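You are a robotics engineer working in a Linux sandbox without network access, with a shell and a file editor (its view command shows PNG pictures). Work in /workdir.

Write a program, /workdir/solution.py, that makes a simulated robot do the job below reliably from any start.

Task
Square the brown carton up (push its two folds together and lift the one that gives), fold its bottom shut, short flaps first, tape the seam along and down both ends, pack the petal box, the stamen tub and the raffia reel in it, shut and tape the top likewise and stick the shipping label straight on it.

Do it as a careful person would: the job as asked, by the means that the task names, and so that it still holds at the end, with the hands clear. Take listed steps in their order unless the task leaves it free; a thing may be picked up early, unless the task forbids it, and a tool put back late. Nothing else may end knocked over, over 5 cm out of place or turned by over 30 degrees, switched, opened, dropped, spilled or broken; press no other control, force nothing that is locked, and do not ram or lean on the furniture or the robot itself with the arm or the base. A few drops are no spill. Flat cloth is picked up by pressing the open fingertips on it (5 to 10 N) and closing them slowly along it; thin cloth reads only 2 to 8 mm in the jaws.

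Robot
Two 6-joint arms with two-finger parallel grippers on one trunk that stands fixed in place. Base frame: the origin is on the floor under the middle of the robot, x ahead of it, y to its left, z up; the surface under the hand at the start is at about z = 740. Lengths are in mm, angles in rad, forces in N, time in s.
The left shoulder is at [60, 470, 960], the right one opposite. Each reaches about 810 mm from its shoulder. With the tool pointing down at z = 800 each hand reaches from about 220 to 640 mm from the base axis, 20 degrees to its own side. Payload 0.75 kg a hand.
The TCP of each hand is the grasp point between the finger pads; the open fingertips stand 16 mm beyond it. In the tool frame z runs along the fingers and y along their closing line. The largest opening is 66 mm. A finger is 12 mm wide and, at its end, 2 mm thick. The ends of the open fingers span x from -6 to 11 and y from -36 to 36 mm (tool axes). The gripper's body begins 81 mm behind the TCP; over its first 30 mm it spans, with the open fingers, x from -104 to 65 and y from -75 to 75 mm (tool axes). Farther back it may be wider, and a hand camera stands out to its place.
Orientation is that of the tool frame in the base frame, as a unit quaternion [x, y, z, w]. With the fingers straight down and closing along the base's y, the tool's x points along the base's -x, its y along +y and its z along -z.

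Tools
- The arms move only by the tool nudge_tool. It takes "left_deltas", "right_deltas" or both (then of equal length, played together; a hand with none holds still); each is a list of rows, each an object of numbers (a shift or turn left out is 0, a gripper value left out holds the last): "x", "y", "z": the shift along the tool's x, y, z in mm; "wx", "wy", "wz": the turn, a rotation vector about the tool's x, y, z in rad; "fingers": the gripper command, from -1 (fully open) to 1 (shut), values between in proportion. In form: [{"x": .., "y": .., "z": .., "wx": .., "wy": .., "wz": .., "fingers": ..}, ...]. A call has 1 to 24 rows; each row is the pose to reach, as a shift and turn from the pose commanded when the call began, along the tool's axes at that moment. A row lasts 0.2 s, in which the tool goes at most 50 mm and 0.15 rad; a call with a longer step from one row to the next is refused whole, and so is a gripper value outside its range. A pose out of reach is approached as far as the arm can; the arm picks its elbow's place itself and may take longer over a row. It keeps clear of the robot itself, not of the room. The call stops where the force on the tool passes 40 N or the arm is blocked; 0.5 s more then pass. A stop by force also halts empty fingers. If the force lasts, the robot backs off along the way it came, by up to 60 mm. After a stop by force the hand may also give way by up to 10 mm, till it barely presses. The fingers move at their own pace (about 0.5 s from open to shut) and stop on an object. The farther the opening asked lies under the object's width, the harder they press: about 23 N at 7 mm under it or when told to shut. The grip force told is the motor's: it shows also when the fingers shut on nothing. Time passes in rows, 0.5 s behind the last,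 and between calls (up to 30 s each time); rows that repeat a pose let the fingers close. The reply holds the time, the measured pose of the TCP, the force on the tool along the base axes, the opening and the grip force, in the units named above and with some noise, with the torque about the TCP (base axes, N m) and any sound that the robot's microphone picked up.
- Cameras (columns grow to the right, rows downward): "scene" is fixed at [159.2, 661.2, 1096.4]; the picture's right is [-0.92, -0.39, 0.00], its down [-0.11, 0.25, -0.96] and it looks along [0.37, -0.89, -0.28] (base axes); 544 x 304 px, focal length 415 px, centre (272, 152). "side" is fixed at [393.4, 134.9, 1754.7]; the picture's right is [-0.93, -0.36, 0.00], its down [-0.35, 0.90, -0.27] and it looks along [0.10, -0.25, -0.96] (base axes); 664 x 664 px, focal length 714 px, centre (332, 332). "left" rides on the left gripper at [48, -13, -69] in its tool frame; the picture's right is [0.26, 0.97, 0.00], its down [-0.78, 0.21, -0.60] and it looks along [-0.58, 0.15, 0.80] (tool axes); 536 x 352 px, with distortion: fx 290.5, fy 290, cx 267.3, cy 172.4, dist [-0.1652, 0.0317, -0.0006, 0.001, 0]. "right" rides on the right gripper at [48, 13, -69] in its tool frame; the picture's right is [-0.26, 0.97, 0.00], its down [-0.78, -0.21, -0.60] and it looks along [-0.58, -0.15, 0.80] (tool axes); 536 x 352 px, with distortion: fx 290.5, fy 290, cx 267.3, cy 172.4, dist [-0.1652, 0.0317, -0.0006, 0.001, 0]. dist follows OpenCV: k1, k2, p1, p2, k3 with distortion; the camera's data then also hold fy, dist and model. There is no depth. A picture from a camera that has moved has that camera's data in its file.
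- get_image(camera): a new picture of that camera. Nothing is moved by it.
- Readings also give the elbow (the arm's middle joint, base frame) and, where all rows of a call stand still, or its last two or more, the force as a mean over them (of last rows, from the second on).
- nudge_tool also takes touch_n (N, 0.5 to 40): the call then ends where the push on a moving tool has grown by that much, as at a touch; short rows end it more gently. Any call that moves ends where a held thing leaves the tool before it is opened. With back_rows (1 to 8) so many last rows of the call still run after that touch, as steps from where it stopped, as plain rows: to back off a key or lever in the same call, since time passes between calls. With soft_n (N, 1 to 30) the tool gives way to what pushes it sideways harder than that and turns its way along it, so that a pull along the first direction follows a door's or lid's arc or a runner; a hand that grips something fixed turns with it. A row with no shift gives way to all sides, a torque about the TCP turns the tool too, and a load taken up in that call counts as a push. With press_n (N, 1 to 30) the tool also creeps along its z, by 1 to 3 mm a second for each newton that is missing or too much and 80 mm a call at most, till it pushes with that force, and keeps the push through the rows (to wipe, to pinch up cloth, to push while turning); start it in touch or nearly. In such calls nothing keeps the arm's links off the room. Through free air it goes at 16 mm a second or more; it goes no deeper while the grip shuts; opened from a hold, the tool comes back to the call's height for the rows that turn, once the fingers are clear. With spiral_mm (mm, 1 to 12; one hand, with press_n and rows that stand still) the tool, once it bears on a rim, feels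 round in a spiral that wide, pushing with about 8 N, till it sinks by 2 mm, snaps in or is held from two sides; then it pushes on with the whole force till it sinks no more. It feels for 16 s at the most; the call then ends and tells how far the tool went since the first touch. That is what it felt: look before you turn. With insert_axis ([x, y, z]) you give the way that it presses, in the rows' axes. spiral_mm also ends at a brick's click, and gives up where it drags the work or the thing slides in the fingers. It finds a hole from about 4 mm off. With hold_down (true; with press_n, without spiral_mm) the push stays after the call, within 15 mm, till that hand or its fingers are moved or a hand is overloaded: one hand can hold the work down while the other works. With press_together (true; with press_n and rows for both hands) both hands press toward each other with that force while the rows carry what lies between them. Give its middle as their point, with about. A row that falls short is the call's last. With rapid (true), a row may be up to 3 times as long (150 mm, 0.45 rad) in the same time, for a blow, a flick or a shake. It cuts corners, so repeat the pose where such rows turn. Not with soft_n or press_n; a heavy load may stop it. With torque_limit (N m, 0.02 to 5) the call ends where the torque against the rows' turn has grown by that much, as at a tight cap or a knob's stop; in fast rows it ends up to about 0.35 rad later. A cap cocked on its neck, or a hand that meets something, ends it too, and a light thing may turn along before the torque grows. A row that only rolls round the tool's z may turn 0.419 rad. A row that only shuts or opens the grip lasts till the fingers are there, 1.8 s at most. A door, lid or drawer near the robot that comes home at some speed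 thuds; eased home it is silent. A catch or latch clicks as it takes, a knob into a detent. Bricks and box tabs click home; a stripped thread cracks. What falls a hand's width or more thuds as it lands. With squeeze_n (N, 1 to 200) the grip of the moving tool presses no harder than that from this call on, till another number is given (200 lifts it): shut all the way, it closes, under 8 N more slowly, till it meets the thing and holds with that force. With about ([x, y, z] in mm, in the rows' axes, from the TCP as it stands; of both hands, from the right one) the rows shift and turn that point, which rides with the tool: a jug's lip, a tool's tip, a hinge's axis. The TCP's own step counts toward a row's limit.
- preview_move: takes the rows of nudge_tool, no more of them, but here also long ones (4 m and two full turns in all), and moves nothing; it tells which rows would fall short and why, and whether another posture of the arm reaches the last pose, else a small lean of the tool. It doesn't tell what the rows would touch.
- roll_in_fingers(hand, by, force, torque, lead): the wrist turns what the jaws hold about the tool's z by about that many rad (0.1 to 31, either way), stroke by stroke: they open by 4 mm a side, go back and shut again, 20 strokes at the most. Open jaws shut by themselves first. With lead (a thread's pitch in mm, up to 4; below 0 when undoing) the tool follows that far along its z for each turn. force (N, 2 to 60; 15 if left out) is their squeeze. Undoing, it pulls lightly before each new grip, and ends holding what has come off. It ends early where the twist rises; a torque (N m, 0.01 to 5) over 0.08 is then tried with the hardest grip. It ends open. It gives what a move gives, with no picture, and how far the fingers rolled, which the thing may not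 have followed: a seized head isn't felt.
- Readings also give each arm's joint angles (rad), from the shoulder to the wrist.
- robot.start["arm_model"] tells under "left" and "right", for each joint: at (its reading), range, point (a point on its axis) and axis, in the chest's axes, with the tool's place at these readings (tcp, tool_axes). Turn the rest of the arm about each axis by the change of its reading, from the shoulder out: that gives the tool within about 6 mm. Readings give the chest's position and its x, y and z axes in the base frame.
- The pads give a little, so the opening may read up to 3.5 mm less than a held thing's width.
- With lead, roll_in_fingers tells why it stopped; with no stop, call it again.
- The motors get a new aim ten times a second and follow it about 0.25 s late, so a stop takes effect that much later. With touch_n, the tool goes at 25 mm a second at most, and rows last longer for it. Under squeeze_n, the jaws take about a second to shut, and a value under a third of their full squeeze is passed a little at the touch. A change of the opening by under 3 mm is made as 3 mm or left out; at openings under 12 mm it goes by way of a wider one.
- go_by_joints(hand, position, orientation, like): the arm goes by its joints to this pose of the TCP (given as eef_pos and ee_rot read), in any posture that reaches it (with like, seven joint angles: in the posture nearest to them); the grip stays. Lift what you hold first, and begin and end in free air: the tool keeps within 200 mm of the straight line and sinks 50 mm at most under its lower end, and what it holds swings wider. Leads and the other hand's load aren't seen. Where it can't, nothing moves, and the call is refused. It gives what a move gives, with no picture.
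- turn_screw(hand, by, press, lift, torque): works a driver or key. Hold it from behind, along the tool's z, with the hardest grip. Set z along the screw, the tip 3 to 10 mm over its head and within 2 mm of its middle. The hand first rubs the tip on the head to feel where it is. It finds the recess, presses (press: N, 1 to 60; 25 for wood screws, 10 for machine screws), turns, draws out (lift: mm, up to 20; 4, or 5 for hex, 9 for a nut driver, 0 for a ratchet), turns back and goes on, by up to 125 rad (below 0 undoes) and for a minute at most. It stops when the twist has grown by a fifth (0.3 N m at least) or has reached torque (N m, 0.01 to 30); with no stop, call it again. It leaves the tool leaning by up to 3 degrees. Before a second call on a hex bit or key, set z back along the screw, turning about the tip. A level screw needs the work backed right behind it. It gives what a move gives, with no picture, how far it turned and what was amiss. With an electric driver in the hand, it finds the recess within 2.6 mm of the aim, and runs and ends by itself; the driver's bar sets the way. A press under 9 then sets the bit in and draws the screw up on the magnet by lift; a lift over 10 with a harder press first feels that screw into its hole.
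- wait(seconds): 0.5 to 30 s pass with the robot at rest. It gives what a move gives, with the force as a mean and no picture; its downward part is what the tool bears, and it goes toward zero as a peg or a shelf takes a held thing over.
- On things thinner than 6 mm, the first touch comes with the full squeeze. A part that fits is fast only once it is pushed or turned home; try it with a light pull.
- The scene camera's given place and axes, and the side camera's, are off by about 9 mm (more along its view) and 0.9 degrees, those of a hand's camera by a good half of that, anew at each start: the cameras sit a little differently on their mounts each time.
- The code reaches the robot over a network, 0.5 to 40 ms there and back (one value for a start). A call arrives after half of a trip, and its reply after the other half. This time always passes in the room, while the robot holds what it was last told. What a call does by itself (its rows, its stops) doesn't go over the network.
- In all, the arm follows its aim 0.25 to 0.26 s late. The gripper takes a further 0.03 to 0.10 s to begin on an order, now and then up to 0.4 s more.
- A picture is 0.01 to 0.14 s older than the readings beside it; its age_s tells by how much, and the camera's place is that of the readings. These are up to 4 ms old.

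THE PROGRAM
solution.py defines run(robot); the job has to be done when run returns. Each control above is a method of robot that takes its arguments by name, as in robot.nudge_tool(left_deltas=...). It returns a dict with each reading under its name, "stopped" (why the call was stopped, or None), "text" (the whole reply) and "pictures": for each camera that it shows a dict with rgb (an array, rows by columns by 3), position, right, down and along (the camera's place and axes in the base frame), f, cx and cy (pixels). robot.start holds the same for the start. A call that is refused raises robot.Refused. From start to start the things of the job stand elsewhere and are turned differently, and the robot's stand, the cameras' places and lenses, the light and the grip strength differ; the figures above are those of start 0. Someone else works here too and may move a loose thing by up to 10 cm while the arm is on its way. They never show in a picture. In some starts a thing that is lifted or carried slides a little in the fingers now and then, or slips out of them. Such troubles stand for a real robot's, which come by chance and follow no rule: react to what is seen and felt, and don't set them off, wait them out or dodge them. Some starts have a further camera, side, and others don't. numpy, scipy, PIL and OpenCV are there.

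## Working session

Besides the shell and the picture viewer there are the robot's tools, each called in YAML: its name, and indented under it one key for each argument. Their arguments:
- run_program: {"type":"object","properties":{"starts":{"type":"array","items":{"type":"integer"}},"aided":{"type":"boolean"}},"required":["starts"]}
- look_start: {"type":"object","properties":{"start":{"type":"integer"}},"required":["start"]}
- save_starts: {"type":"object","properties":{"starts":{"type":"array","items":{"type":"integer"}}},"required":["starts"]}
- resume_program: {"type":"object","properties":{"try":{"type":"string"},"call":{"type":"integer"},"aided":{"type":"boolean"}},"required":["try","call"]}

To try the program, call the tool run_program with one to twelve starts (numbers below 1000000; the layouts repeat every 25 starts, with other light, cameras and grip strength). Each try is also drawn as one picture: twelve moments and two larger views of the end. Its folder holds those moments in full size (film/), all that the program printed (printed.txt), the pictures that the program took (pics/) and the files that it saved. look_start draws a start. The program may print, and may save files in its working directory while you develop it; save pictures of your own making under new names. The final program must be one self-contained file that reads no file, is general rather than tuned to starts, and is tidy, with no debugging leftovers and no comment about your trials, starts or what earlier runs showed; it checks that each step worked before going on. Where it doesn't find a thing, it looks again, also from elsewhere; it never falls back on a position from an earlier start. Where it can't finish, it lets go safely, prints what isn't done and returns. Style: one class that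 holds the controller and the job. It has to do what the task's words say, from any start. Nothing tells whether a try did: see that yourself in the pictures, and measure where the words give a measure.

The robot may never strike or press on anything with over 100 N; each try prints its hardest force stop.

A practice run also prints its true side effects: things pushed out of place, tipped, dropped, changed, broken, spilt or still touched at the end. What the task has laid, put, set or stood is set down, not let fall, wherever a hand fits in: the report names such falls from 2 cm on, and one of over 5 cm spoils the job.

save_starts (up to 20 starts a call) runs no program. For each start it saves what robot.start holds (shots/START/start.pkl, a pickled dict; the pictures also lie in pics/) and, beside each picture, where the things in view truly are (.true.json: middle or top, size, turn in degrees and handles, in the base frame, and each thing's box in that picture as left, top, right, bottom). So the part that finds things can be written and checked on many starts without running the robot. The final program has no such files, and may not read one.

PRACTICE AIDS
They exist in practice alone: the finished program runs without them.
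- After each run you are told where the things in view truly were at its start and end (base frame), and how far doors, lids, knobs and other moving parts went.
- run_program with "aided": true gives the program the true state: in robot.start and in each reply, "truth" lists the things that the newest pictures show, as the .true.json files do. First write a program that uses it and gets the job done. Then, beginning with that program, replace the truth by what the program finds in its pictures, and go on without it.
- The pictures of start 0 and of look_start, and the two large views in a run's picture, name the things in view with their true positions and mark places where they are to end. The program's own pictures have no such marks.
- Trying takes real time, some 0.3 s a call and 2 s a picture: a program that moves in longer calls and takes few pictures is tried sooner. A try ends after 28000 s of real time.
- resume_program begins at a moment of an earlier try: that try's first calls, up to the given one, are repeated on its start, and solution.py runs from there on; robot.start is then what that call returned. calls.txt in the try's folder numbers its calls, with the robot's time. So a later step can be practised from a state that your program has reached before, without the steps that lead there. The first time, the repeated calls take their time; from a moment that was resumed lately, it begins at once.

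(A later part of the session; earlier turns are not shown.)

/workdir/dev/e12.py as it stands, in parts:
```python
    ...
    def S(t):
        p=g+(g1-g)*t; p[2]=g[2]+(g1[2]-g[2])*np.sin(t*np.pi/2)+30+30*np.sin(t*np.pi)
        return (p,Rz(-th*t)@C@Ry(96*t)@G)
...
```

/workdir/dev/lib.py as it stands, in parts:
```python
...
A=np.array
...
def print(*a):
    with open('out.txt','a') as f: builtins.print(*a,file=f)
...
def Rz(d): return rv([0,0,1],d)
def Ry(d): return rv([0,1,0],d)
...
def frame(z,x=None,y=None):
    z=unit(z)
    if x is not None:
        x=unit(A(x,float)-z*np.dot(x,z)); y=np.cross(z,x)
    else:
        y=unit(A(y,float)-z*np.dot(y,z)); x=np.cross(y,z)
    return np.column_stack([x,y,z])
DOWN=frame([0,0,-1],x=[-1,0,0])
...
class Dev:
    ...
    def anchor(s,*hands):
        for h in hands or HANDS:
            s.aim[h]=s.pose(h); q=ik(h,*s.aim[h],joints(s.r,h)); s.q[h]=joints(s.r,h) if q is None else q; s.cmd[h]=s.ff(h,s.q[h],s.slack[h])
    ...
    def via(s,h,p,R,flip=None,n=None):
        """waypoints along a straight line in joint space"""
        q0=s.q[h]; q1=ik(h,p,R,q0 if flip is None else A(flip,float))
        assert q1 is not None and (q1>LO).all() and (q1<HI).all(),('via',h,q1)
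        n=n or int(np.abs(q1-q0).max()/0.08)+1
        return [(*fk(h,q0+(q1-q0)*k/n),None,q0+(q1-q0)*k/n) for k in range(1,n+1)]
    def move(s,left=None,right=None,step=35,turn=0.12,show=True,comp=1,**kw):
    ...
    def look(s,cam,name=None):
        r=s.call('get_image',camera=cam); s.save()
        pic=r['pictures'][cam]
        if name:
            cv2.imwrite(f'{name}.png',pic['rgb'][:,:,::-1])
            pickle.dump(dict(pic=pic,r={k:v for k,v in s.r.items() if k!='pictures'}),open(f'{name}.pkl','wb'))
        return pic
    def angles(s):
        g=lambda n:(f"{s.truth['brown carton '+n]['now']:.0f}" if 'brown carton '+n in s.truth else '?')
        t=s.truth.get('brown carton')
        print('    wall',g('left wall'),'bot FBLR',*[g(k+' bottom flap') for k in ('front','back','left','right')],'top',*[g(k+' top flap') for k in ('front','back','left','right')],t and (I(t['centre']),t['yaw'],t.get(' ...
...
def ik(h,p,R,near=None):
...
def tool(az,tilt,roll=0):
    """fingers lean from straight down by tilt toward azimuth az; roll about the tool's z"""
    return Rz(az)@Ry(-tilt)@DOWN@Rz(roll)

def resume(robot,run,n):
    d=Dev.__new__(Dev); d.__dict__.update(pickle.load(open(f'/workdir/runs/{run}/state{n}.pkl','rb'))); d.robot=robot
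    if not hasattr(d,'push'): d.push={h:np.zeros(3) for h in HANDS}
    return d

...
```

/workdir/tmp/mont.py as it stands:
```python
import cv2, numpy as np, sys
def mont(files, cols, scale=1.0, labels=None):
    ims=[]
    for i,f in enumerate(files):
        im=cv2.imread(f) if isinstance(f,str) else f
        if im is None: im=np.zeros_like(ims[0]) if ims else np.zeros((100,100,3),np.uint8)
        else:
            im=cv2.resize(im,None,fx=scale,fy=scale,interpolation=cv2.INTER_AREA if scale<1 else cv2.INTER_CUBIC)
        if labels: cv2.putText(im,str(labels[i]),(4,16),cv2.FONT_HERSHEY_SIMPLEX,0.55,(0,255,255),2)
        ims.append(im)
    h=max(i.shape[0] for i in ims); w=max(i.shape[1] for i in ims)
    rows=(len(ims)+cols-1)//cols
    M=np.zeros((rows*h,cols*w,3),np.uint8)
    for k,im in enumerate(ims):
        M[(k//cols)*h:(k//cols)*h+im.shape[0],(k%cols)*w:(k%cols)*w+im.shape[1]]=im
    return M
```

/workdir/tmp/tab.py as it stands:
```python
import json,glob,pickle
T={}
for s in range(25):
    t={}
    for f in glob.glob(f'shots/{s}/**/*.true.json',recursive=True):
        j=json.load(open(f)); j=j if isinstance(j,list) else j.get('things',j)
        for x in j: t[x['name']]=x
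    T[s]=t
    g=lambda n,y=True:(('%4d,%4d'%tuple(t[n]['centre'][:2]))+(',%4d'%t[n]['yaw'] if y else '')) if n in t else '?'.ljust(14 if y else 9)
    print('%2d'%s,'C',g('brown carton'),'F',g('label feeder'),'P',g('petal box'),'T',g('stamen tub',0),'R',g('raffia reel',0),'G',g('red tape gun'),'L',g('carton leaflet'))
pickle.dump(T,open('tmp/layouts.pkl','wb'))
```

```bash
cd /workdir && cat dev/mock.py dev/v.py dev/mk.sh && cat dev/e10.py && cat dev/e8.py && cat dev/e12.py && python3 tmp/tab.py | head -40
```

```text
"""kinematic dry run of solution.py: mock.py start | mock.py run call"""
import sys,os,pickle,glob,runpy,traceback,numpy as np
from scipy.spatial.transform import Rotation as Rot
sys.path.insert(0,'/workdir/dev')
import lib
from lib import fk,ik,joints,HANDS,A,expR,sag
class Mock:
    class Refused(Exception): pass
    def __init__(s,r,truth):
        s.r={k:v for k,v in r.items() if k!='pictures'}; s.start={**r,'truth':truth}; s.truth=truth
        s.q={h:joints(r,h) for h in HANDS}; s.cmd={h:fk(h,s.q[h]-sag(h,s.q[h])) for h in HANDS}
    def reply(s):
        r=dict(s.r); r.update(stopped=None,text='',pictures={},truth=s.truth)
        for h in HANDS:
            q=ik(h,*s.cmd[h],s.q[h])
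            if q is not None: s.q[h]=q+sag(h,q)
            p,R=fk(h,s.q[h]); r[h+'_eef_pos']=p.tolist(); r[h+'_ee_rot']=Rot.from_matrix(R).as_quat().tolist(); r[h+'_joint angles']=np.insert(s.q[h],2,0).tolist()
            r[h+'_wrist_force']=[0,0,max(0,3*(760-p[2]))]
        return r
    def nudge_tool(s,**kw):
        for h in HANDS:
            rows=kw.get(h+'_deltas')
            if not rows: continue
            assert len(rows)<=24
            p,R=s.cmd[h]
            for o in rows:
                s.cmd[h]=(p+R@A([o.get(k,0) for k in 'xyz']),R@expR([o.get(k,0) for k in('wx','wy','wz')]))
                q=ik(h,*s.cmd[h],s.q[h]); s.q[h]=s.q[h] if q is None else q
        return s.reply()
    def go_by_joints(s,hand,position,orientation,like=None):
        s.cmd[hand]=(A(position),Rot.from_quat(orientation).as_matrix()); s.q[hand]=np.delete(A(like),2); return s.reply()
    def wait(s,seconds): return s.reply()
    def get_image(s,camera): return dict(text='',stopped=None,pictures={camera:dict(rgb=np.zeros((8,8,3),np.uint8))})
if len(sys.argv)==2:
    r=pickle.load(open(f'/workdir/shots/{sys.argv[1]}/start.pkl','rb')); truth=list(pickle.load(open('/workdir/tmp/layouts.pkl','rb'))[int(sys.argv[1])%25].values())
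else:
    st=pickle.load(open(glob.glob(f'/workdir/runs/{sys.argv[1]}*/state{sys.argv[2]}.pkl')[0],'rb')); r=st['r']; truth=list(st['truth'].values())
os.makedirs('/tmp/mock',exist_ok=True); os.chdir('/tmp/mock'); open('out.txt','w').close()
try: runpy.run_path('/workdir/solution.py')['run'](Mock(r,truth)); print('mock ok')
except Exception: print(''.join(traceback.format_exc().splitlines(True)[-9:]))
if os.environ.get('V'): print(open('out.txt').read())
#!/usr/bin/env python3
"""v.py [run] pattern cols scale : montage of saved pictures of the last run"""
import sys,glob,os,re; sys.path.insert(0,'/workdir/tmp')
from mont import *
a=sys.argv[1:]
run=a.pop(0) if a[0].startswith('runs/') else sorted(glob.glob('/workdir/runs/*'),key=os.path.getmtime)[-1]
fs=[]
for pat in a[0].split(','):
    fs+=sorted(glob.glob(f'{run}/{pat}.png'),key=lambda f:[int(x) if x.isdigit() else x for x in re.split(r'(\d+)',f)])
g=float(a[3]) if len(a)>3 else 0.75
ims=[(255*(cv2.imread(f)/255.)**g).astype(np.uint8) for f in fs]
ims=[cv2.resize(i,None,fx=352/i.shape[0],fy=352/i.shape[0],interpolation=cv2.INTER_AREA) if i.shape[0]>400 and len(set(j.shape for j in ims))>1 else i for i in ims]
cv2.imwrite('/workdir/tmp/a.png',mont(ims,int(a[1]),float(a[2]),[os.path.basename(f)[:-4] for f in fs]))
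print(run,len(fs))

if os.path.exists(run+'/out.txt') and not os.environ.get('Q'): print(open(run+'/out.txt').read())
#!/bin/bash
cat /workdir/dev/lib.py "$@" > /workdir/solution.py
def run(robot):
    d=resume(robot,'023_start9',27)
    d.look('scene'); t=d.truth['brown carton']; c=A([*t['centre'][:2],740.]); th=t['yaw']+90; C=Rz(th)
    W=lambda x,y,z: c+C@A([x,y,z])
    tip=A([0,0,16.]); dz={'left':-2,'right':-3}
    RL=d.aim['left'][1]; RR=d.aim['right'][1]
    def L(y,z,R=RL): return (W(0,y,z+dz['left'])-R@tip,R,1)
    def Rr(y,z,R=RR): return (W(0,y,z+dz['right'])-R@tip,R,1)
    for h in HANDS:
        p,R=d.pose(h); print(C.T@(p+R@tip-c))
    S=lambda a:np.sin(np.radians(a)); K=lambda a:np.cos(np.radians(a))
    LF=lambda a:L(-120+240*K(a)+2,max(2,240*S(a)-4)); RF=lambda b:Rr(-120-160*K(b)-2,160*S(b)-2)
    k=0
    d.call('wait',seconds=30); d.call('wait',seconds=30)
    for b in (45,30,20,12,30,45): d.move(right=RF(b),step=8,show=False); d.look('scene'); d.angles()
    for a,b in ((0,70),(15,70),(30,70),(45,70),(60,72),(70,75),(45,65),(20,55),(0,50),(0,30)):
        d.move(left=LF(a),right=RF(b),step=10); d.look('scene',f'a{k}'); d.angles(); k+=1
def run(robot):
    d=Dev(robot)
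    t=d.truth['brown carton']; c=A([*t['centre'][:2],740.]); th=t['yaw']+90; C=Rz(th)
    W=lambda x,y,z: c+C@A([x,y,z])
    tip=A([0,0,16.]); dz={'left':0,'right':0}
    RL=tool(th-80,30,-90); RR=tool(th+90,15,90)
    def L(y,z,R=RL): return (W(0,y,z+dz['left'])-R@tip,R,1)
    def Rr(y,z,R=RR): return (W(0,y,z+dz['right'])-R@tip,R,1)
    print(ik('left',*L(135,0)[:2]),ik('right',*Rr(-300,0)[:2]))
    d.sync('left',*L(135,200)[:2]); d.sync('right',*Rr(-305,200)[:2])
    d.move(left=[L(135,50),L(135,35)],right=[Rr(-305,50),Rr(-305,35)],step=25); d.anchor()
    d.move(left=L(135,16),right=Rr(-305,16),step=10)
    dn=A([0,0,-1.]); d.touch(dict(left=dn,right=dn),5)
    for h in HANDS:
        p,R=d.pose(h); dz[h]=(p+R@tip)[2]-740
    print(dz); d.anchor()
    d.move(left=L(131,2),right=Rr(-301,2),step=5)
    y=0
    for k in range(14):
        y+=3; d.move(left=L(128-y,2),right=Rr(-298+y,2))
        f=(d.F('left')-d.F('right'))@C[:,1]/2
        if f>20: break
    d.look('scene','a0'); d.angles()
    d.move(right=Rr(-298+y+4,40),step=5); d.look('scene','a1'); d.angles()
    if d.truth["brown carton left wall"]["now"]<5 and d.r["text"]: return
    S=lambda a:np.sin(np.radians(a)); K=lambda a:np.cos(np.radians(a))
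    LF=lambda a:L(-120+240*K(a)+2,max(2,240*S(a)-2)); RF=lambda b:Rr(-120-170*K(b)+2,170*S(b)-2)
    d.move(left=[LF(0)]*3,right=[RF(20),RF(30),RF(40)],step=10); d.look('scene','a2'); d.angles()
    k=3
    for hold in (0.5,30):
        d.move(right=[RF(50),RF(60)],step=10); d.call('wait',seconds=hold); d.look('scene',f'a{k}'); d.angles(); k+=1
        d.move(right=[RF(40),RF(20),RF(5)],step=10); d.look('scene',f'a{k}'); d.angles(); k+=1
        d.move(right=[RF(20),RF(40)],step=10,show=False)
def run(robot):
    d=resume(robot,'025_start9',62)
    t=d.truth['brown carton']; th=t['yaw']+90; C=Rz(th); a=np.radians(74)
    c=A([*t['centre'][:2],740.])+C@A([0,-170*np.cos(a),169])
    d.move(left=(d.aim['left'][0]+C@A([-20,25,130]),None,-1),right=(d.aim['right'][0]+[0,-30,130],None,-1))
    d.move(left=d.via('left',[330,330,1050],DOWN))
    az=np.radians(25); z=A([np.cos(az),np.sin(az),0])
    G=frame(z,x=[np.sin(az),-np.cos(az),0])
    g=c+C@A([-113,0,0]); R=C@G
    for f in ([0,0,2,0,1,0],[0,0,2,0,-1,0],[0,0,2,2,1,0]): print(ik('right',g,R,A(f,float)),ik('right',A([505,-90,1020.]),Ry(100)@G,A(f,float)))
    d.move(right=d.via('right',g-R[:,2]*70+[0,0,50],R)); d.move(right=(g-R[:,2]*50,R)); d.anchor(); d.look('right','a0')
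    d.move(right=(g,R),step=15); d.move(right=[(None,None,1)]*4); d.look('scene','a1'); d.angles()
    g1=A([490,-110,740+249.])
    def S(t):
        p=g+(g1-g)*t; p[2]=g[2]+(g1[2]-g[2])*np.sin(t*np.pi/2)+30+30*np.sin(t*np.pi)
        return (p,Rz(-th*t)@C@Ry(96*t)@G)
    for ts in ((0,),(.15,.3),(.45,.6),(.8,1)):
        d.move(right=[S(t) for t in ts],turn=0.08,step=20); d.look('scene',f'a{d.n}'); d.angles()
    d.move(right=[(g1+[0,0,20],Ry(95)@G),(g1,Ry(90)@G)],step=6); d.look('scene',f'a{d.n}'); d.angles()
    d.move(right=[(None,None,-0.3)]*3+[(g1-(Ry(90)@G)[:,2]*50,None)]); d.look('scene',f'a{d.n}'); d.angles()
 0 C  514,-193,-102 F  641, 105, -88 P  454, 122, -87 T  497, 229 R  535, 112 G ?              L ?             
 1 C  392,-128, -73 F ?              P  318, 168, 165 T  459, 186 R  439,  83 G ?              L ?             
 2 C  435,-215, -90 F  575,  55, -90 P  303,  22, 111 T  425, 115 R  425,  15 G ?              L ?             
 3 C  535,-165, -90 F ?              P  419,  85, -38 T  525, 165 R  525,  65 G  560,-570,   0 L ?             
 4 C  481,-191, -87 F  557, 146, -56 P  329, 209,-116 T  429, 209 R  428, 103 G ?              L ?             
 5 C  434,-282, -63 F  616,  55, -89 P  373,  84, -75 T  506, 104 R  495,   5 G  516,-620, -14 L ?             
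 6 C  499,-199, -75 F  588,  56, -89 P  378,   9, -88 T  474, 130 R  483,  28 G ?              L ?             
 7 C  458,-187, -89 F  592,  88, -70 P  320, 163, -93 T  453, 169 R  391,  57 G ?              L ?             
 8 C  395,-196, -91 F ?              P  302,  76, -77 T  408, 180 R  400,  84 G ?              L ?             
 9 C  433, -36,-104 F  583, 296,-118 P  319, 286,-106 T  453, 343 R  442, 235 G ?              L  776, -47, -77
10 C  485,-115, -90 F  625, 155, -90 P  375, 160, -90 T  475, 215 R  475, 115 G  510,-519,   0 L ?             
11 C  516, -50, -86 F  647, 198,-103 P  415, 263, 158 T  525, 265 R  496, 138 G ?              L ?             
12 C  476, -81, -79 F  578, 155,-100 P  322, 149,  53 T  442, 265 R  455, 192 G ?              L  805,-189, -82
13 C  484, -89, -86 F  606, 140, -53 P  368, 180, -25 T  475, 215 R  480,  81 G ?              L ?             
14 C  447,-156, -88 F  604, 130, -98 P  325, 169, 121 T  452, 214 R  452, 108 G ?              L ?             
15 C  500,-205,-105 F  654, 135,-109 P  368, 117, 111 T  462, 167 R  485,  91 G ?              L ?             
16 C  403,-209, -60 F  541,  60, -89 P  317, 122, 140 T  433, 101 R  391,  -3 G ?              L  757,-319, -83
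17 C  507,-146, -96 F  598, 161, -77 P  370, 206,  87 T  475, 244 R  468, 142 G ?              L ?             
18 C  388,-218, -90 F  528, 119, -88 P  321, 102,-147 T  401, 213 R  427,  90 G ?              L  751,-230, -90
19 C  385,-165, -90 F  525, 105, -90 P  304,  60,  82 T  375, 165 R  375,  65 G ?              L  720,-225, -90
20 C  489,-201, -79 F  661, 139,-108 P  418,  42,-170 T  502, 156 R  532,  41 G ?              L ?             
21 C  452,-134, -65 F  551, 122,-103 P  323,  82, -92 T  422, 165 R  426,  85 G  468,-564,  10 L ?             
22 C  435, -15, -90 F  575, 255, -90 P  327, 303,-109 T  425, 315 R  425, 215 G  460,-419,   0 L ?             
23 C  531,-194, -94 F  607, 100, -60 P  375, 174, -63 T  474, 159 R  475,  39 G ?              L ?             
24 C  435,-107, -82 F  612, 192, -96 P  359, 204, -75 T  497, 254 R  448, 132 G ?              L ?             
```

View /workdir/start0/pics/000_side.png

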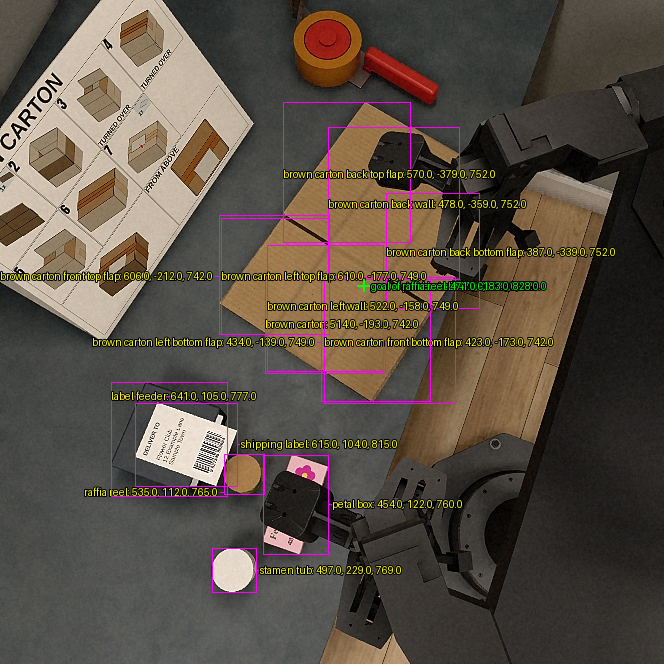

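View /workdir/start0/pics/000_scene.png

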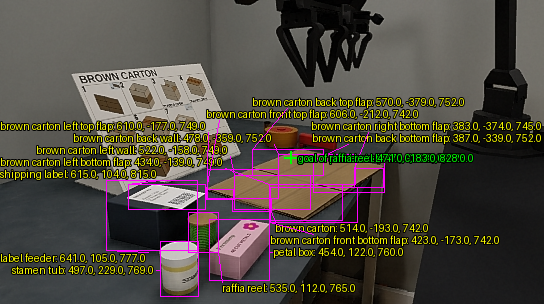

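```bash
cd /workdir && tail -12 runs/025_start9/out.txt; cat > dev/e13.py <<'EOF'
def run(robot):
    d=resume(robot,'025_start9',62)
    t=d.truth['brown carton']; th=t['yaw']+90; C=Rz(th); a=np.radians(74)
    c=A([*t['centre'][:2],740.])+C@A([0,-170*np.cos(a),169])
    d.move(left=(d.aim['left'][0]+C@A([-20,25,200]),None,-1),right=[(d.aim['right'][0]+[0,-50,60],None,-1),(d.aim['right'][0]+[0,-50,280],None,-1)])
    d.move(left=d.via('left',[330,330,1050],DOWN))
    az=np.radians(20); z=A([np.cos(az),np.sin(az),0])
    G=frame(z,x=[np.sin(az),-np.cos(az),0])
    H0=c+C@A([-50.5,0,0])
    def P(H,b,r=65): return (H+C@Ry(b)@A([-r,0,0]),C@Ry(b)@G)
    g,R=P(H0,35); g0=H0+C@A([-78,0,20])
    for f in ([0,0,2,0,1,0],[0,0,2,0,-1,0],[0,0,2,2,1,0]): print(ik('right',g,R,A(f,float)),ik('right',*P(H0+[200,0,20],90),A(f,float)))
    d.move(right=d.via('right',g-R[:,2]*70+[0,0,100],R)); d.move(right=(g0-R[:,2]*50,R)); d.anchor(); d.look('right','a0')
    d.move(right=[(g0,R),(g,R)],step=12); d.move(right=[(None,None,1)]*4); d.look('scene','a1'); d.angles()
    for dz,b in ((40,35),(80,45),(120,60),(120,90),(120,110)):
        d.move(right=P(H0+[0,0,dz],b),turn=0.08,step=15); d.look('scene',f'a{d.n}'); d.angles()
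EOF
dev/mk.sh dev/e13.py; V=1 python3 dev/mock.py 025 62
```

```text
[55] l p=458,42,916 e=8,6,-2 F=10,-2,4 w=0.0 g=18
[55] r p=389,-210,892 e=3,-1,-3 F=6,3,0 w=0.0 g=19
    wall 110 bot FBLR 0 0 0 -0 top 0 0 0 -0 ('429,-49,823', -105.0, 43)
[57] l p=464,92,824 e=0,2,-5 F=2,-1,2 w=0.0 g=18
[57] r p=381,-232,878 e=1,1,-4 F=6,4,-1 w=0.0 g=19
    wall 74 bot FBLR -0 0 0 -0 top -0 0 0 -0 ('432,-27,742', -104.0, 0)
[59] l p=466,105,752 e=-2,1,-2 F=-3,3,10 w=0.0 g=18
[59] r p=378,-243,869 e=2,0,-4 F=7,4,-2 w=0.0 g=18
    wall 74 bot FBLR -0 0 0 -0 top -0 0 0 -0 ('432,-27,742', -104.0, 0)
[61] l p=466,105,752 e=-2,1,-2 F=-3,3,11 w=0.0 g=18
[61] r p=369,-277,828 e=2,0,-3 F=0,0,3 w=0.0 g=19
    wall 74 bot FBLR -0 0 0 -0 top -0 0 0 -0 ('432,-27,742', -104.0, 0)
mock ok
  TEXT 63 ['']
[63] l p=456,133,973 e=1,0,19 F=0,0,0 w=0.0 g=18
[63] r p=370,-328,1112 e=2,0,2 F=0,0,0 w=0.0 g=19
  TEXT 64 ['']
[64] l p=325,333,1057 e=-5,3,7 F=0,0,0 w=0.0 g=18
[ 1.3  0.3  1.8 -1.2  1.   0.6] None
[ 1.3  0.3  1.8 -1.2  1.   0.6] None
[ 1.3  0.3  1.8 -1.2  1.   0.6] None
  TEXT 65 ['']
  TEXT 66 ['']
[66] r p=260,-54,1080 e=-2,3,-4 F=0,0,0 w=0.0 g=19
  TEXT 67 ['']
[67] r p=255,-47,951 e=1,2,-4 F=0,0,0 w=0.0 g=19
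  TEXT 68 ['']
  TEXT 69 ['']
[69] r p=324,-46,965 e=4,2,19 F=0,0,0 w=0.0 g=19
  TEXT 70 ['']
[70] r p=324,-46,965 e=4,2,19 F=0,0,0 w=0.0 g=19
  TEXT 71 ['']
    wall 74 bot FBLR -0 0 0 -0 top -0 0 0 -0 ('432,-27,742', -104.0, 0)
  TEXT 72 ['']
[72] r p=324,-48,1006 e=4,-1,19 F=0,0,0 w=0.0 g=19
  TEXT 73 ['']
    wall 74 bot FBLR -0 0 0 -0 top -0 0 0 -0 ('432,-27,742', -104.0, 0)
  TEXT 74 ['']
[74] r p=330,-52,1055 e=3,-3,20 F=0,0,0 w=0.0 g=19
  TEXT 75 ['']
    wall 74 bot FBLR -0 0 0 -0 top -0 0 0 -0 ('432,-27,742', -104.0, 0)
  TEXT 76 ['']
[76] r p=344,-54,1091 e=4,-2,6 F=0,0,0 w=0.0 g=19
  TEXT 77 ['']
    wall 74 bot FBLR -0 0 0 -0 top -0 0 0 -0 ('432,-27,742', -104.0, 0)
  TEXT 78 ['']
[78] r p=376,-62,1098 e=5,-2,4 F=0,0,0 w=0.0 g=19
  TEXT 79 ['']
    wall 74 bot FBLR -0 0 0 -0 top -0 0 0 -0 ('432,-27,742', -104.0, 0)
  TEXT 80 ['']
[80] r p=398,-69,1094 e=5,-3,3 F=0,0,0 w=0.0 g=19
  TEXT 81 ['']
    wall 74 bot FBLR -0 0 0 -0 top -0 0 0 -0 ('432,-27,742', -104.0, 0)
```

resume_program:
  try: "025_start9"
  call: 62
  aided: true

```text
start 9: the program ran to its end; ended at 141 s after 19 calls; force stops 0; side effects: carton back bottom is still touched; picture: runs/029_start9/film.png
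truly, at the start (base frame, mm): brown carton middle [433.0, -36.0, 742.0], turned -104.0 degrees; petal box middle [319.0, 286.0, 760.0], turned -106.0 degrees; brown carton inside top [390.0, -25.0, 828.0], turned -104.0 degrees; stamen tub middle [453.0, 343.0, 769.0], turned -90.0 degrees; raffia reel middle [442.0, 235.0, 765.0], turned -84.0 degrees; shipping label middle [560.0, 308.0, 815.0], turned -118.0 degrees; brown carton left bottom flap middle [354.0, 19.0, 749.0], turned to 0.0 degrees (shut 90.0, open 0.0); brown carton front bottom flap middle [342.0, -14.0, 742.0], turned to 0.0 degrees (shut 90.0, open 0.0); brown carton left wall middle [441.0, -2.0, 749.0], turned to 2.0 degrees (shut 90.0, open 0.0); brown carton back bottom flap middle [302.0, -179.0, 752.0], turned to 0.0 degrees (shut 90.0, open 0.0); brown carton back wall middle [393.0, -201.0, 752.0], turned to 178.0 degrees (shut 90.0, open 0.0); brown carton left top flap middle [529.0, -23.0, 749.0], turned to 0.0 degrees (shut 90.0, open 0.0); brown carton front top flap middle [524.0, -58.0, 742.0], turned to 0.0 degrees (shut 90.0, open 0.0); brown carton back top flap middle [484.0, -223.0, 752.0], turned to 0.0 degrees (shut 90.0, open 0.0); label feeder middle [583.0, 296.0, 777.0], turned -118.0 degrees; carton leaflet middle [776.0, -47.0, 873.0], turned -77.0 degrees
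truly, at the end (base frame, mm): brown carton middle [205.0, 21.0, 1017.0], turned -104.0 degrees; petal box middle [319.0, 286.0, 760.0], turned -106.0 degrees; brown carton inside top [296.0, -3.0, 1042.0], turned -104.0 degrees; stamen tub middle [453.0, 343.0, 769.0], turned -90.0 degrees; raffia reel middle [440.0, 237.0, 765.0], turned -85.0 degrees; shipping label middle [560.0, 308.0, 815.0], turned -118.0 degrees; brown carton back bottom flap middle [380.0, -69.0, 1068.0], turned to -9.9 degrees (shut 90.0, open 0.0); brown carton back wall middle [354.0, -58.0, 978.0], turned to 104.5 degrees (shut 90.0, open 0.0); brown carton right bottom flap middle [267.0, -146.0, 1079.0], turned to -0.0 degrees (shut 90.0, open 0.0); brown carton left bottom flap middle [327.0, 90.0, 1091.0], turned to 0.0 degrees (shut 90.0, open 0.0); brown carton front bottom flap middle [223.0, 12.0, 1108.0], turned to 0.0 degrees (shut 90.0, open 0.0); brown carton right wall middle [250.0, -136.0, 991.0], turned to 75.5 degrees (shut 90.0, open 0.0); brown carton left wall middle [310.0, 99.0, 1004.0], turned to 75.5 degrees (shut 90.0, open 0.0); brown carton back top flap middle [336.0, -49.0, 887.0], turned to 0.1 degrees (shut 90.0, open 0.0); brown carton right top flap middle [232.0, -127.0, 904.0], turned to 0.6 degrees (shut 90.0, open 0.0); brown carton left top flap middle [292.0, 108.0, 916.0], turned to 0.0 degrees (shut 90.0, open 0.0)
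truly, parts that move: brown carton left bottom flap turns from 90 (shut) to 0 (open) degrees: 0 at the start, 0 to 0 on the way, 0 at the end; brown carton front bottom flap turns from 90 (shut) to 0 (open) degrees: 0 at the start, 0 to 0 on the way, 0 at the end; brown carton left wall turns from 90 (shut) to 0 (open) degrees: 2 at the start, 2 to 75.5 on the way, 75.5 at the end; brown carton back bottom flap turns from 90 (shut) to 0 (open) degrees: 0 at the start, -19.9 to 0.1 on the way, -9.9 at the end; brown carton back wall turns from 90 (shut) to 0 (open) degrees: 178 at the start, 104.5 to 178 on the way, 104.5 at the end; brown carton left top flap turns from 90 (shut) to 0 (open) degrees: 0 at the start, 0 to 0 on the way, 0 at the end; brown carton front top flap turns from 90 (shut) to 0 (open) degrees: 0 at the start, 0 to 0 on the way, 0 at the end; brown carton back top flap turns from 90 (shut) to 0 (open) degrees: 0 at the start, 0 to 0.1 on the way, 0.1 at the end
```

```bash
cd /workdir && python3 dev/v.py 'a*' 3 0.7
```

```text
/workdir/runs/029_start9 7
[63] l p=455,134,946 e=1,1,-8 F=2,-2,-3
[63] r p=368,-328,1106 e=0,0,-5 F=-6,-2,-6
[64] l p=331,328,1045 e=1,-2,-5 F=4,-4,2
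[ 1.3  0.3  1.8 -1.2  1.   0.6] None
[ 1.3  0.3  1.8 -1.2  1.   0.6] None
[ 1.3  0.3  1.8 -1.2  1.   0.6] None
[66] r p=264,-57,1081 e=2,0,-3 F=0,-2,1
[67] r p=257,-47,958 e=3,1,2 F=1,1,2
[69] r p=318,-48,940 e=-2,-1,-6 F=-2,0,-4
[70] r p=321,-48,946 e=1,0,-1 F=0,-1,-2 w=9.0 g=24
    wall 64 bot FBLR 0 -18 0 -0 top 0 0 0 1 ('446,-36,745', -109.0, 4)
[72] r p=322,-49,981 e=2,-2,-5 F=1,-1,-4 w=3.8 g=24
    wall 60 bot FBLR 0 -20 0 -0 top 0 0 0 1 ('420,-16,768', -109.0, 13)
[74] r p=328,-51,1029 e=1,-1,-6 F=1,0,-4 w=2.9 g=24
    wall 60 bot FBLR 0 -15 0 -0 top 0 0 0 1 ('362,12,809', -108.0, 32)
[76] r p=341,-54,1078 e=1,-1,-7 F=-4,-6,-6 w=2.6 g=24
    wall 76 bot FBLR 0 -10 0 -0 top 0 0 0 1 ('273,1,868', -106.0, 55)
[78] r p=372,-62,1089 e=0,-1,-5 F=-8,-8,-6 w=2.6 g=24
    wall 76 bot FBLR 0 -10 0 -0 top 0 0 0 1 ('218,21,953', -105.0, 84)
[80] r p=394,-67,1086 e=1,-2,-4 F=-11,-8,-7 w=2.6 g=24
    wall 76 bot FBLR 0 -10 0 -0 top 0 0 0 1 ('205,21,1017', -104.0, 102)
```

View /workdir/tmp/a.png

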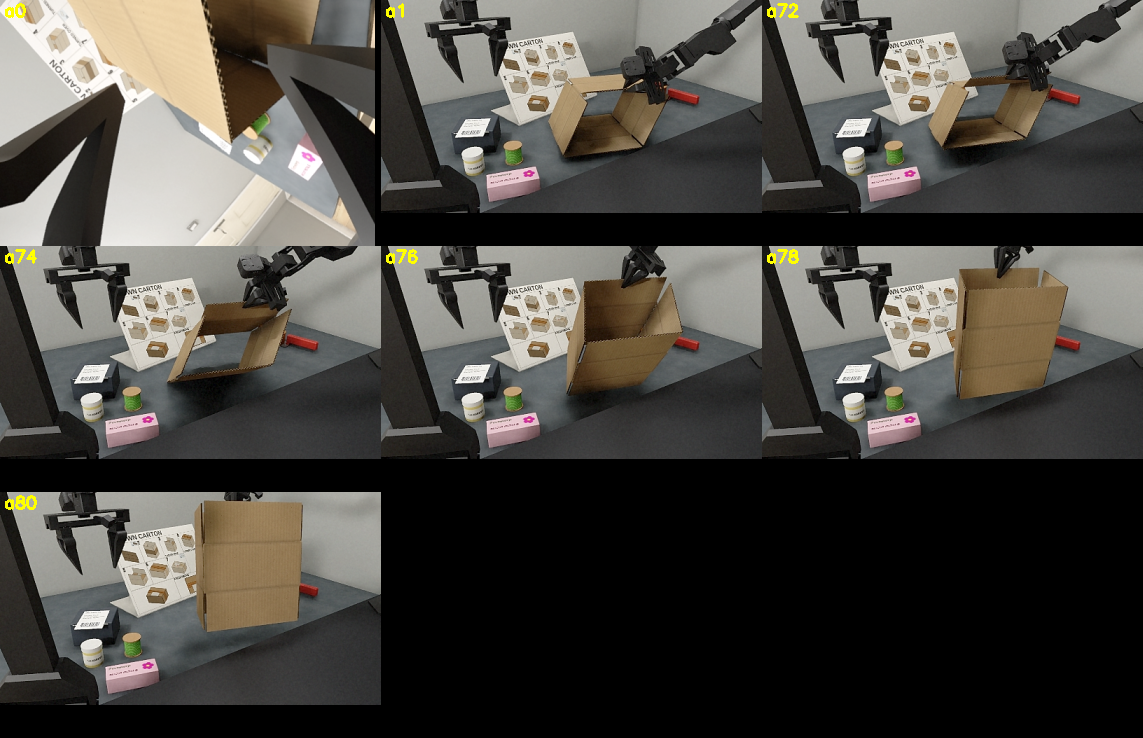

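```bash
cd /workdir
cat > dev/e14.py <<'EOF'
def run(robot):
    d=resume(robot,'029_start9',78)
    d.look('scene'); 
    for k,t in d.truth.items():
        if k.startswith('brown'): print(k,{a:b for a,b in t.items() if a not in('name','box')})
    p,R=d.aim['right']; t=d.truth['brown carton']; th=t['yaw']+90
    R1=Rz(-th)@Rz(th)@Ry(5)@Rz(-th)@R
    g=A([500,-125,740+251.])
    d.move(right=[(p+[30,-40,-20],R1),(g+[0,0,50],R1)],step=20); d.anchor('right'); d.look('scene','a0'); d.angles()
    for z in (25,15,8,2):
        d.move(right=(g+[0,0,z],R1),step=8); d.look('scene'); d.angles()
    d.move(right=[(None,None,0)]*3); d.look('scene','a1'); d.angles()
    d.move(right=(g-R1[:,2]*70,None),step=15); d.look('scene','a2'); d.angles()
    for k,t in d.truth.items():
        if k.startswith('brown'): print(k,{a:b for a,b in t.items() if a not in('name','box')})
EOF
dev/mk.sh dev/e14.py; python3 dev/mock.py 029 78
```

```text
mock ok
```

resume_program:
  try: "029_start9"
  call: 78
  aided: true

```text
start 9: the program ran to its end; ended at 148 s after 15 calls; force stops 0; side effects: none; picture: runs/030_start9/film.png
truly, at the start (base frame, mm): brown carton middle [433.0, -36.0, 742.0], turned -104.0 degrees; petal box middle [319.0, 286.0, 760.0], turned -106.0 degrees; brown carton inside top [390.0, -25.0, 828.0], turned -104.0 degrees; stamen tub middle [453.0, 343.0, 769.0], turned -90.0 degrees; raffia reel middle [442.0, 235.0, 765.0], turned -84.0 degrees; shipping label middle [560.0, 308.0, 815.0], turned -118.0 degrees; brown carton left bottom flap middle [354.0, 19.0, 749.0], turned to 0.0 degrees (shut 90.0, open 0.0); brown carton front bottom flap middle [342.0, -14.0, 742.0], turned to 0.0 degrees (shut 90.0, open 0.0);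 brown carton left wall middle [441.0, -2.0, 749.0], turned to 2.0 degrees (shut 90.0, open 0.0); brown carton back bottom flap middle [302.0, -179.0, 752.0], turned to 0.0 degrees (shut 90.0, open 0.0); brown carton back wall middle [393.0, -201.0, 752.0], turned to 178.0 degrees (shut 90.0, open 0.0); brown carton left top flap middle [529.0, -23.0, 749.0], turned to 0.0 degrees (shut 90.0, open 0.0); brown carton front top flap middle [524.0, -58.0, 742.0], turned to 0.0 degrees (shut 90.0, open 0.0); brown carton back top flap middle [484.0, -223.0, 752.0], turned to 0.0 degrees (shut 90.0, open 0.0); label feeder middle [583.0, 296.0, 777.0], turned -118.0 degrees; carton leaflet middle [776.0, -47.0, 873.0], turned -77.0 degrees
truly, at the end (base frame, mm): brown carton middle [329.0, -75.0, 876.0], turned -90.0 degrees; petal box middle [319.0, 286.0, 760.0], turned -106.0 degrees; brown carton inside top [416.0, -75.0, 921.0], turned -90.0 degrees; stamen tub middle [453.0, 343.0, 769.0], turned -90.0 degrees; raffia reel middle [440.0, 237.0, 765.0], turned -85.0 degrees; shipping label middle [560.0, 308.0, 815.0], turned -118.0 degrees; brown carton back bottom flap middle [502.0, -117.0, 970.0], turned to -6.9 degrees (shut 90.0, open 0.0); brown carton right bottom flap middle [413.0, -218.0, 966.0], turned to -0.0 degrees (shut 90.0, open 0.0); brown carton back wall middle [497.0, -117.0, 876.0], turned to 104.7 degrees (shut 90.0, open 0.0); brown carton front bottom flap middle [329.0, -75.0, 970.0], turned to 0.0 degrees (shut 90.0, open 0.0); brown carton right wall middle [413.0, -218.0, 876.0], turned to 75.3 degrees (shut 90.0, open 0.0); brown carton left bottom flap middle [413.0, 26.0, 966.0], turned to 0.0 degrees (shut 90.0, open 0.0); brown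 carton left wall middle [413.0, 26.0, 876.0], turned to 75.3 degrees (shut 90.0, open 0.0); brown carton back top flap middle [497.0, -117.0, 783.0], turned to 0.1 degrees (shut 90.0, open 0.0); brown carton right top flap middle [413.0, -217.0, 787.0], turned to 0.6 degrees (shut 90.0, open 0.0); brown carton front top flap middle [330.0, -75.0, 783.0], turned to 1.3 degrees (shut 90.0, open 0.0)
truly, parts that move: brown carton left bottom flap turns from 90 (shut) to 0 (open) degrees: 0 at the start, 0 to 0 on the way, 0 at the end; brown carton front bottom flap turns from 90 (shut) to 0 (open) degrees: 0 at the start, 0 to 0 on the way, 0 at the end; brown carton left wall turns from 90 (shut) to 0 (open) degrees: 2 at the start, 2 to 75.5 on the way, 75.3 at the end; brown carton back bottom flap turns from 90 (shut) to 0 (open) degrees: 0 at the start, -19.9 to 0.1 on the way, -6.9 at the end; brown carton back wall turns from 90 (shut) to 0 (open) degrees: 178 at the start, 104.5 to 178 on the way, 104.7 at the end; brown carton left top flap turns from 90 (shut) to 0 (open) degrees: 0 at the start, 0 to 0 on the way, 0 at the end; brown carton front top flap turns from 90 (shut) to 0 (open) degrees: 0 at the start, 0 to 3.8 on the way, 1.3 at the end; brown carton back top flap turns from 90 (shut) to 0 (open) degrees: 0 at the start, 0 to 0.1 on the way, 0.1 at the end
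```

```bash
cd /workdir && python3 dev/v.py 'a*' 3 0.8 | cut -c1-250 | grep -v "flap {" 
```

```text
/workdir/runs/030_start9 3
brown carton {'centre': [218.0, 21.0, 953.0], 'size': [240.0, 101.0, 4.0], 'yaw': -105.0, 'tilt': 84, 'foot_top_z': [899.0, 1007.0]}
brown carton inside {'top': [297.0, -2.0, 1007.0], 'size': [228.0, 158.0], 'yaw': -105.0}
brown carton left wall {'centre': [325.0, 96.0, 965.0], 'moves': 'turns', 'axis': [-0.11, 0.0, 0.99], 'pivot': [398.0, 53.0, 973.0], 'now': 75.5, 'shut_open': [90.0, 0.0]}
brown carton back wall {'centre': [369.0, -63.0, 970.0], 'moves': 'turns', 'axis': [-0.11, 0.0, 0.99], 'pivot': [337.0, -179.0, 966.0], 'now': 104.5, 'shut_open': [90.0, 0.0]}
brown carton right wall {'centre': [262.0, -139.0, 957.0], 'moves': 'turns', 'axis': [-0.11, 0.0, 0.99], 'pivot': [189.0, -96.0, 949.0], 'now': 75.5, 'shut_open': [90.0, 0.0]}
[80] r p=499,-127,1038 e=-1,-2,-2 F=-14,-7,-7 w=2.6 g=24
    wall 76 bot FBLR 0 -10 0 -0 top 0 0 0 1 ('325,-83,914', -90.0, 86)
[82] r p=501,-125,1007 e=1,0,-9 F=14,8,2 w=2.6 g=24
    wall 76 bot FBLR 0 -10 0 -0 top 0 0 0 1 ('328,-80,884', -90.0, 87)
[84] r p=503,-125,1001 e=3,0,-5 F=14,8,3 w=2.6 g=24
    wall 76 bot FBLR 0 -8 0 -0 top 0 0 0 1 ('328,-81,884', -90.0, 89)
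[86] r p=502,-125,1000 e=2,0,1 F=14,8,7 w=2.6 g=24
    wall 75 bot FBLR 0 -7 0 -0 top 0 0 0 1 ('327,-81,884', -90.0, 89)
[88] r p=502,-124,1000 e=2,1,7 F=13,9,9 w=2.6 g=24
    wall 75 bot FBLR 0 -7 0 -0 top 0 0 0 1 ('327,-80,883', -90.0, 89)
[90] r p=501,-124,998 e=1,0,5 F=4,4,1
    wall 75 bot FBLR 0 -7 0 -0 top 0 0 0 1 ('329,-75,876', -90.0, 90)
[92] r p=507,-148,1056 e=1,0,0 F=-12,-6,-6
    wall 75 bot FBLR 0 -7 0 -0 top 1 0 0 1 ('329,-75,876', -90.0, 90)
brown carton {'centre': [329.0, -75.0, 876.0], 'size': [240.0, 101.0, 4.0], 'yaw': -90.0, 'tilt': 90, 'foot_top_z': [826.0, 927.0]}
brown carton inside {'top': [416.0, -75.0, 921.0], 'size': [228.0, 158.0], 'yaw': -90.0}
brown carton left wall {'centre': [413.0, 26.0, 876.0], 'moves': 'turns', 'axis': [0.0, 0.0, 1.0], 'pivot': [495.0, 3.0, 876.0], 'now': 75.3, 'shut_open': [90.0, 0.0]}
brown carton back wall {'centre': [497.0, -117.0, 876.0], 'moves': 'turns', 'axis': [0.0, 0.0, 1.0], 'pivot': [496.0, -237.0, 876.0], 'now': 104.7, 'shut_open': [90.0, 0.0]}
brown carton right wall {'centre': [413.0, -218.0, 876.0], 'moves': 'turns', 'axis': [0.0, 0.0, 1.0], 'pivot': [331.0, -195.0, 876.0], 'now': 75.3, 'shut_open': [90.0, 0.0]}
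```

View /workdir/tmp/a.png

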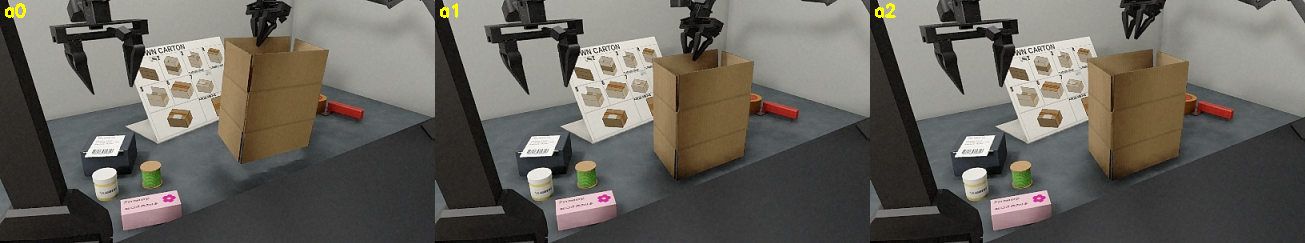

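```bash
cd /workdir
cat > dev/e15.py <<'EOF'
def run(robot):
    d=resume(robot,'030_start9',93)
    tip=A([0,0,16.]); S=lambda a:np.sin(np.radians(a)); K=lambda a:np.cos(np.radians(a))
    RL=tool(-90,58); RR=tool(90,58)
    def L(u,v): return (A([405,28-u,923+v])-RL@tip,RL,1)
    def Rr(u,v): return (A([421,-220+u,923+v])-RR@tip,RR,1)
    d.move(right=d.via('right',*Rr(-40,160)[:2]),left=d.via('left',*L(-40,160)[:2]))
    d.move(left=L(-20,60),right=Rr(-20,60),step=20); d.anchor(); d.look('scene','a0'); d.angles()
    def go(*As,name=None):
        d.move(left=[L(r*S(a),r*K(a)) for a,r in As],right=[Rr(r*S(a),r*K(a)) for a,r in As],step=8); d.look('scene',name); d.angles()
    go((0,60)); go((15,60)); go((30,60),name='a1'); go((45,58)); go((10,60))
    go((45,58),(60,55),name='a2'); go((75,50),(90,45),name='a3'); d.look('left','a4'); go((60,50),(20,60))
    go((60,50),(90,45),(105,42),name='a5'); go((120,40)); go((90,45),(60,50),(30,60),name='a6')
EOF
dev/mk.sh dev/e15.py; python3 dev/mock.py 030 93
```

```text
mock ok
```

resume_program:
  try: "030_start9"
  call: 93
  aided: true

```text
start 9: the program ran to its end; ended at 173 s after 26 calls; force stops 0; side effects: carton left bottom is still touched; carton back bottom is still touched; picture: runs/031_start9/film.png
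truly, at the start (base frame, mm): brown carton middle [433.0, -36.0, 742.0], turned -104.0 degrees; petal box middle [319.0, 286.0, 760.0], turned -106.0 degrees; brown carton inside top [390.0, -25.0, 828.0], turned -104.0 degrees; stamen tub middle [453.0, 343.0, 769.0], turned -90.0 degrees; raffia reel middle [442.0, 235.0, 765.0], turned -84.0 degrees; shipping label middle [560.0, 308.0, 815.0], turned -118.0 degrees; brown carton left bottom flap middle [354.0, 19.0, 749.0], turned to 0.0 degrees (shut 90.0, open 0.0); brown carton front bottom flap middle [342.0, -14.0, 742.0], turned to 0.0 degrees (shut 90.0, open 0.0); brown carton left wall middle [441.0, -2.0, 749.0], turned to 2.0 degrees (shut 90.0, open 0.0); brown carton back bottom flap middle [302.0, -179.0, 752.0], turned to 0.0 degrees (shut 90.0, open 0.0); brown carton back wall middle [393.0, -201.0, 752.0], turned to 178.0 degrees (shut 90.0, open 0.0); brown carton left top flap middle [529.0, -23.0, 749.0], turned to 0.0 degrees (shut 90.0, open 0.0); brown carton front top flap middle [524.0, -58.0, 742.0], turned to 0.0 degrees (shut 90.0, open 0.0); brown carton back top flap middle [484.0, -223.0, 752.0], turned to 0.0 degrees (shut 90.0, open 0.0); label feeder middle [583.0, 296.0, 777.0], turned -118.0 degrees; carton leaflet middle [776.0, -47.0, 873.0], turned -77.0 degrees
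truly, at the end (base frame, mm): brown carton middle [335.0, -110.0, 879.0], turned -42.0 degrees; petal box middle [319.0, 286.0, 760.0], turned -106.0 degrees; brown carton inside top [391.0, -49.0, 930.0], turned -42.0 degrees; stamen tub middle [453.0, 343.0, 769.0], turned -90.0 degrees; raffia reel middle [440.0, 237.0, 765.0], turned -85.0 degrees; shipping label middle [560.0, 308.0, 815.0], turned -118.0 degrees; brown carton right bottom flap middle [504.0, -177.0, 970.0], turned to 1.4 degrees (shut 90.0, open 0.0); brown carton left bottom flap middle [326.0, -13.0, 976.0], turned to 0.7 degrees (shut 90.0, open 0.0); brown carton back bottom flap middle [503.0, -70.0, 981.0], turned to -7.9 degrees (shut 90.0, open 0.0); brown carton left wall middle [329.0, -6.0, 886.0], turned to 56.0 degrees (shut 90.0, open 0.0); brown carton right wall middle [507.0, -171.0, 880.0], turned to 56.0 degrees (shut 90.0, open 0.0); brown carton front bottom flap middle [331.0, -117.0, 972.0], turned to -0.9 degrees (shut 90.0, open 0.0); brown carton back wall middle [502.0, -67.0, 888.0], turned to 124.0 degrees (shut 90.0, open 0.0); brown carton left top flap middle [333.0, 1.0, 796.0], turned to 0.0 degrees (shut 90.0, open 0.0); brown carton right top flap middle [510.0, -165.0, 791.0], turned to 0.6 degrees (shut 90.0, open 0.0); brown carton back top flap middle [505.0, -61.0, 794.0], turned to -0.2 degrees (shut 90.0, open 0.0)
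truly, parts that move: brown carton left bottom flap turns from 90 (shut) to 0 (open) degrees: 0 at the start, 0 to 4.8 on the way, 0.7 at the end; brown carton front bottom flap turns from 90 (shut) to 0 (open) degrees: 0 at the start, -1 to 0 on the way, -0.9 at the end; brown carton left wall turns from 90 (shut) to 0 (open) degrees: 2 at the start, 2 to 75.5 on the way, 56 at the end; brown carton back bottom flap turns from 90 (shut) to 0 (open) degrees: 0 at the start, -9.6 to 0 on the way, -7.9 at the end; brown carton back wall turns from 90 (shut) to 0 (open) degrees: 178 at the start, 104.5 to 178 on the way, 124 at the end; brown carton left top flap turns from 90 (shut) to 0 (open) degrees: 0 at the start, 0 to 0 on the way, 0 at the end; brown carton front top flap turns from 90 (shut) to 0 (open) degrees: 0 at the start, 0 to 1.3 on the way, 1.1 at the end; brown carton back top flap turns from 90 (shut) to 0 (open) degrees: 0 at the start, -0.4 to 0.1 on the way, -0.2 at the end
```

```bash
cd /workdir && python3 dev/v.py 'a*' 3 0.8 | cut -c1-250 
```

```text
/workdir/runs/031_start9 7
[94] l p=404,80,1093 e=-1,-1,1 F=-6,4,-2
[94] r p=423,-272,1088 e=2,1,-3 F=7,0,0
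[95] l p=406,59,993 e=0,-3,1 F=1,-2,2 w=0.0 g=18
[95] r p=422,-251,991 e=1,2,-1 F=1,-1,4 w=0.0 g=18
    wall 75 bot FBLR 0 -7 0 -0 top 1 0 0 1 ('329,-75,876', -90.0, 90)
[97] l p=405,43,993 e=0,1,1 F=-6,4,-1 w=0.0 g=17
[97] r p=420,-234,989 e=-1,-1,-3 F=-6,-2,0 w=0.0 g=18
    wall 75 bot FBLR 0 -7 0 -0 top 1 0 0 1 ('329,-75,876', -90.0, 90)
[99] l p=405,27,992 e=0,1,2 F=-7,6,0 w=0.0 g=17
[99] r p=422,-220,989 e=1,-2,0 F=-4,-4,0 w=0.0 g=19
    wall 74 bot FBLR 0 -7 3 4 top 1 0 0 1 ('326,-97,876', -77.0, 90)
[101] l p=405,13,985 e=0,1,2 F=-6,7,0 w=0.0 g=17
[101] r p=422,-207,983 e=1,-3,0 F=-7,-4,1 w=0.0 g=19
    wall 58 bot FBLR -1 -7 5 5 top 1 0 0 1 ('323,-95,876', -62.0, 90)
[103] l p=406,1,975 e=0,1,2 F=-4,6,0 w=0.0 g=18
[103] r p=423,-194,974 e=2,-2,1 F=-2,-2,2 w=0.0 g=19
    wall 47 bot FBLR -1 -7 4 5 top 1 0 0 1 ('330,-93,876', -53.0, 90)
[105] l p=405,31,989 e=0,0,-1 F=6,-5,-1 w=0.0 g=18
[105] r p=422,-224,986 e=1,-1,-5 F=7,2,-3 w=0.0 g=18
    wall 56 bot FBLR -1 -7 1 2 top 1 0 0 1 ('329,-103,876', -55.0, 90)
[107] l p=405,-5,962 e=0,1,3 F=-5,7,1 w=0.0 g=17
[107] r p=421,-187,958 e=0,-1,-1 F=2,-1,3 w=0.0 g=19
    wall 42 bot FBLR -1 -7 2 3 top 1 0 0 1 ('325,-94,876', -46.0, 90)
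[109] l p=405,-5,938 e=0,-1,7 F=0,0,6 w=0.0 g=17
[109] r p=422,-190,930 e=0,-2,-1 F=1,0,4 w=0.0 g=18
    wall 46 bot FBLR -1 -7 1 2 top 1 0 0 1 ('324,-100,876', -45.0, 90)
[112] l p=407,21,986 e=2,0,-2 F=6,-6,-1 w=0.0 g=17
[112] r p=421,-213,986 e=0,0,-2 F=0,1,-4 w=0.0 g=19
    wall 57 bot FBLR -1 -7 1 1 top 1 0 0 1 ('330,-104,880', -44.0, 89)
[114] l p=405,-3,939 e=0,-4,18 F=1,0,13 w=0.0 g=18
[114] r p=421,-195,920 e=0,-2,-1 F=0,1,3 w=0.0 g=19
    wall 48 bot FBLR -1 -8 1 2 top 1 -0 0 1 ('332,-113,877', -40.0, 90)
[116] l p=405,8,913 e=0,1,2 F=1,-1,2 w=0.0 g=18
[116] r p=422,-200,910 e=1,-1,-1 F=1,0,3 w=0.0 g=19
    wall 52 bot FBLR -1 -8 1 1 top 1 -0 0 1 ('334,-118,876', -42.0, 90)
[118] l p=405,11,981 e=0,0,-3 F=5,-5,0 w=0.0 g=18
[118] r p=422,-205,980 e=1,-2,-4 F=1,0,-5 w=0.0 g=19
    wall 56 bot FBLR -1 -8 1 1 top 1 -0 0 1 ('335,-110,879', -42.0, 86)
```

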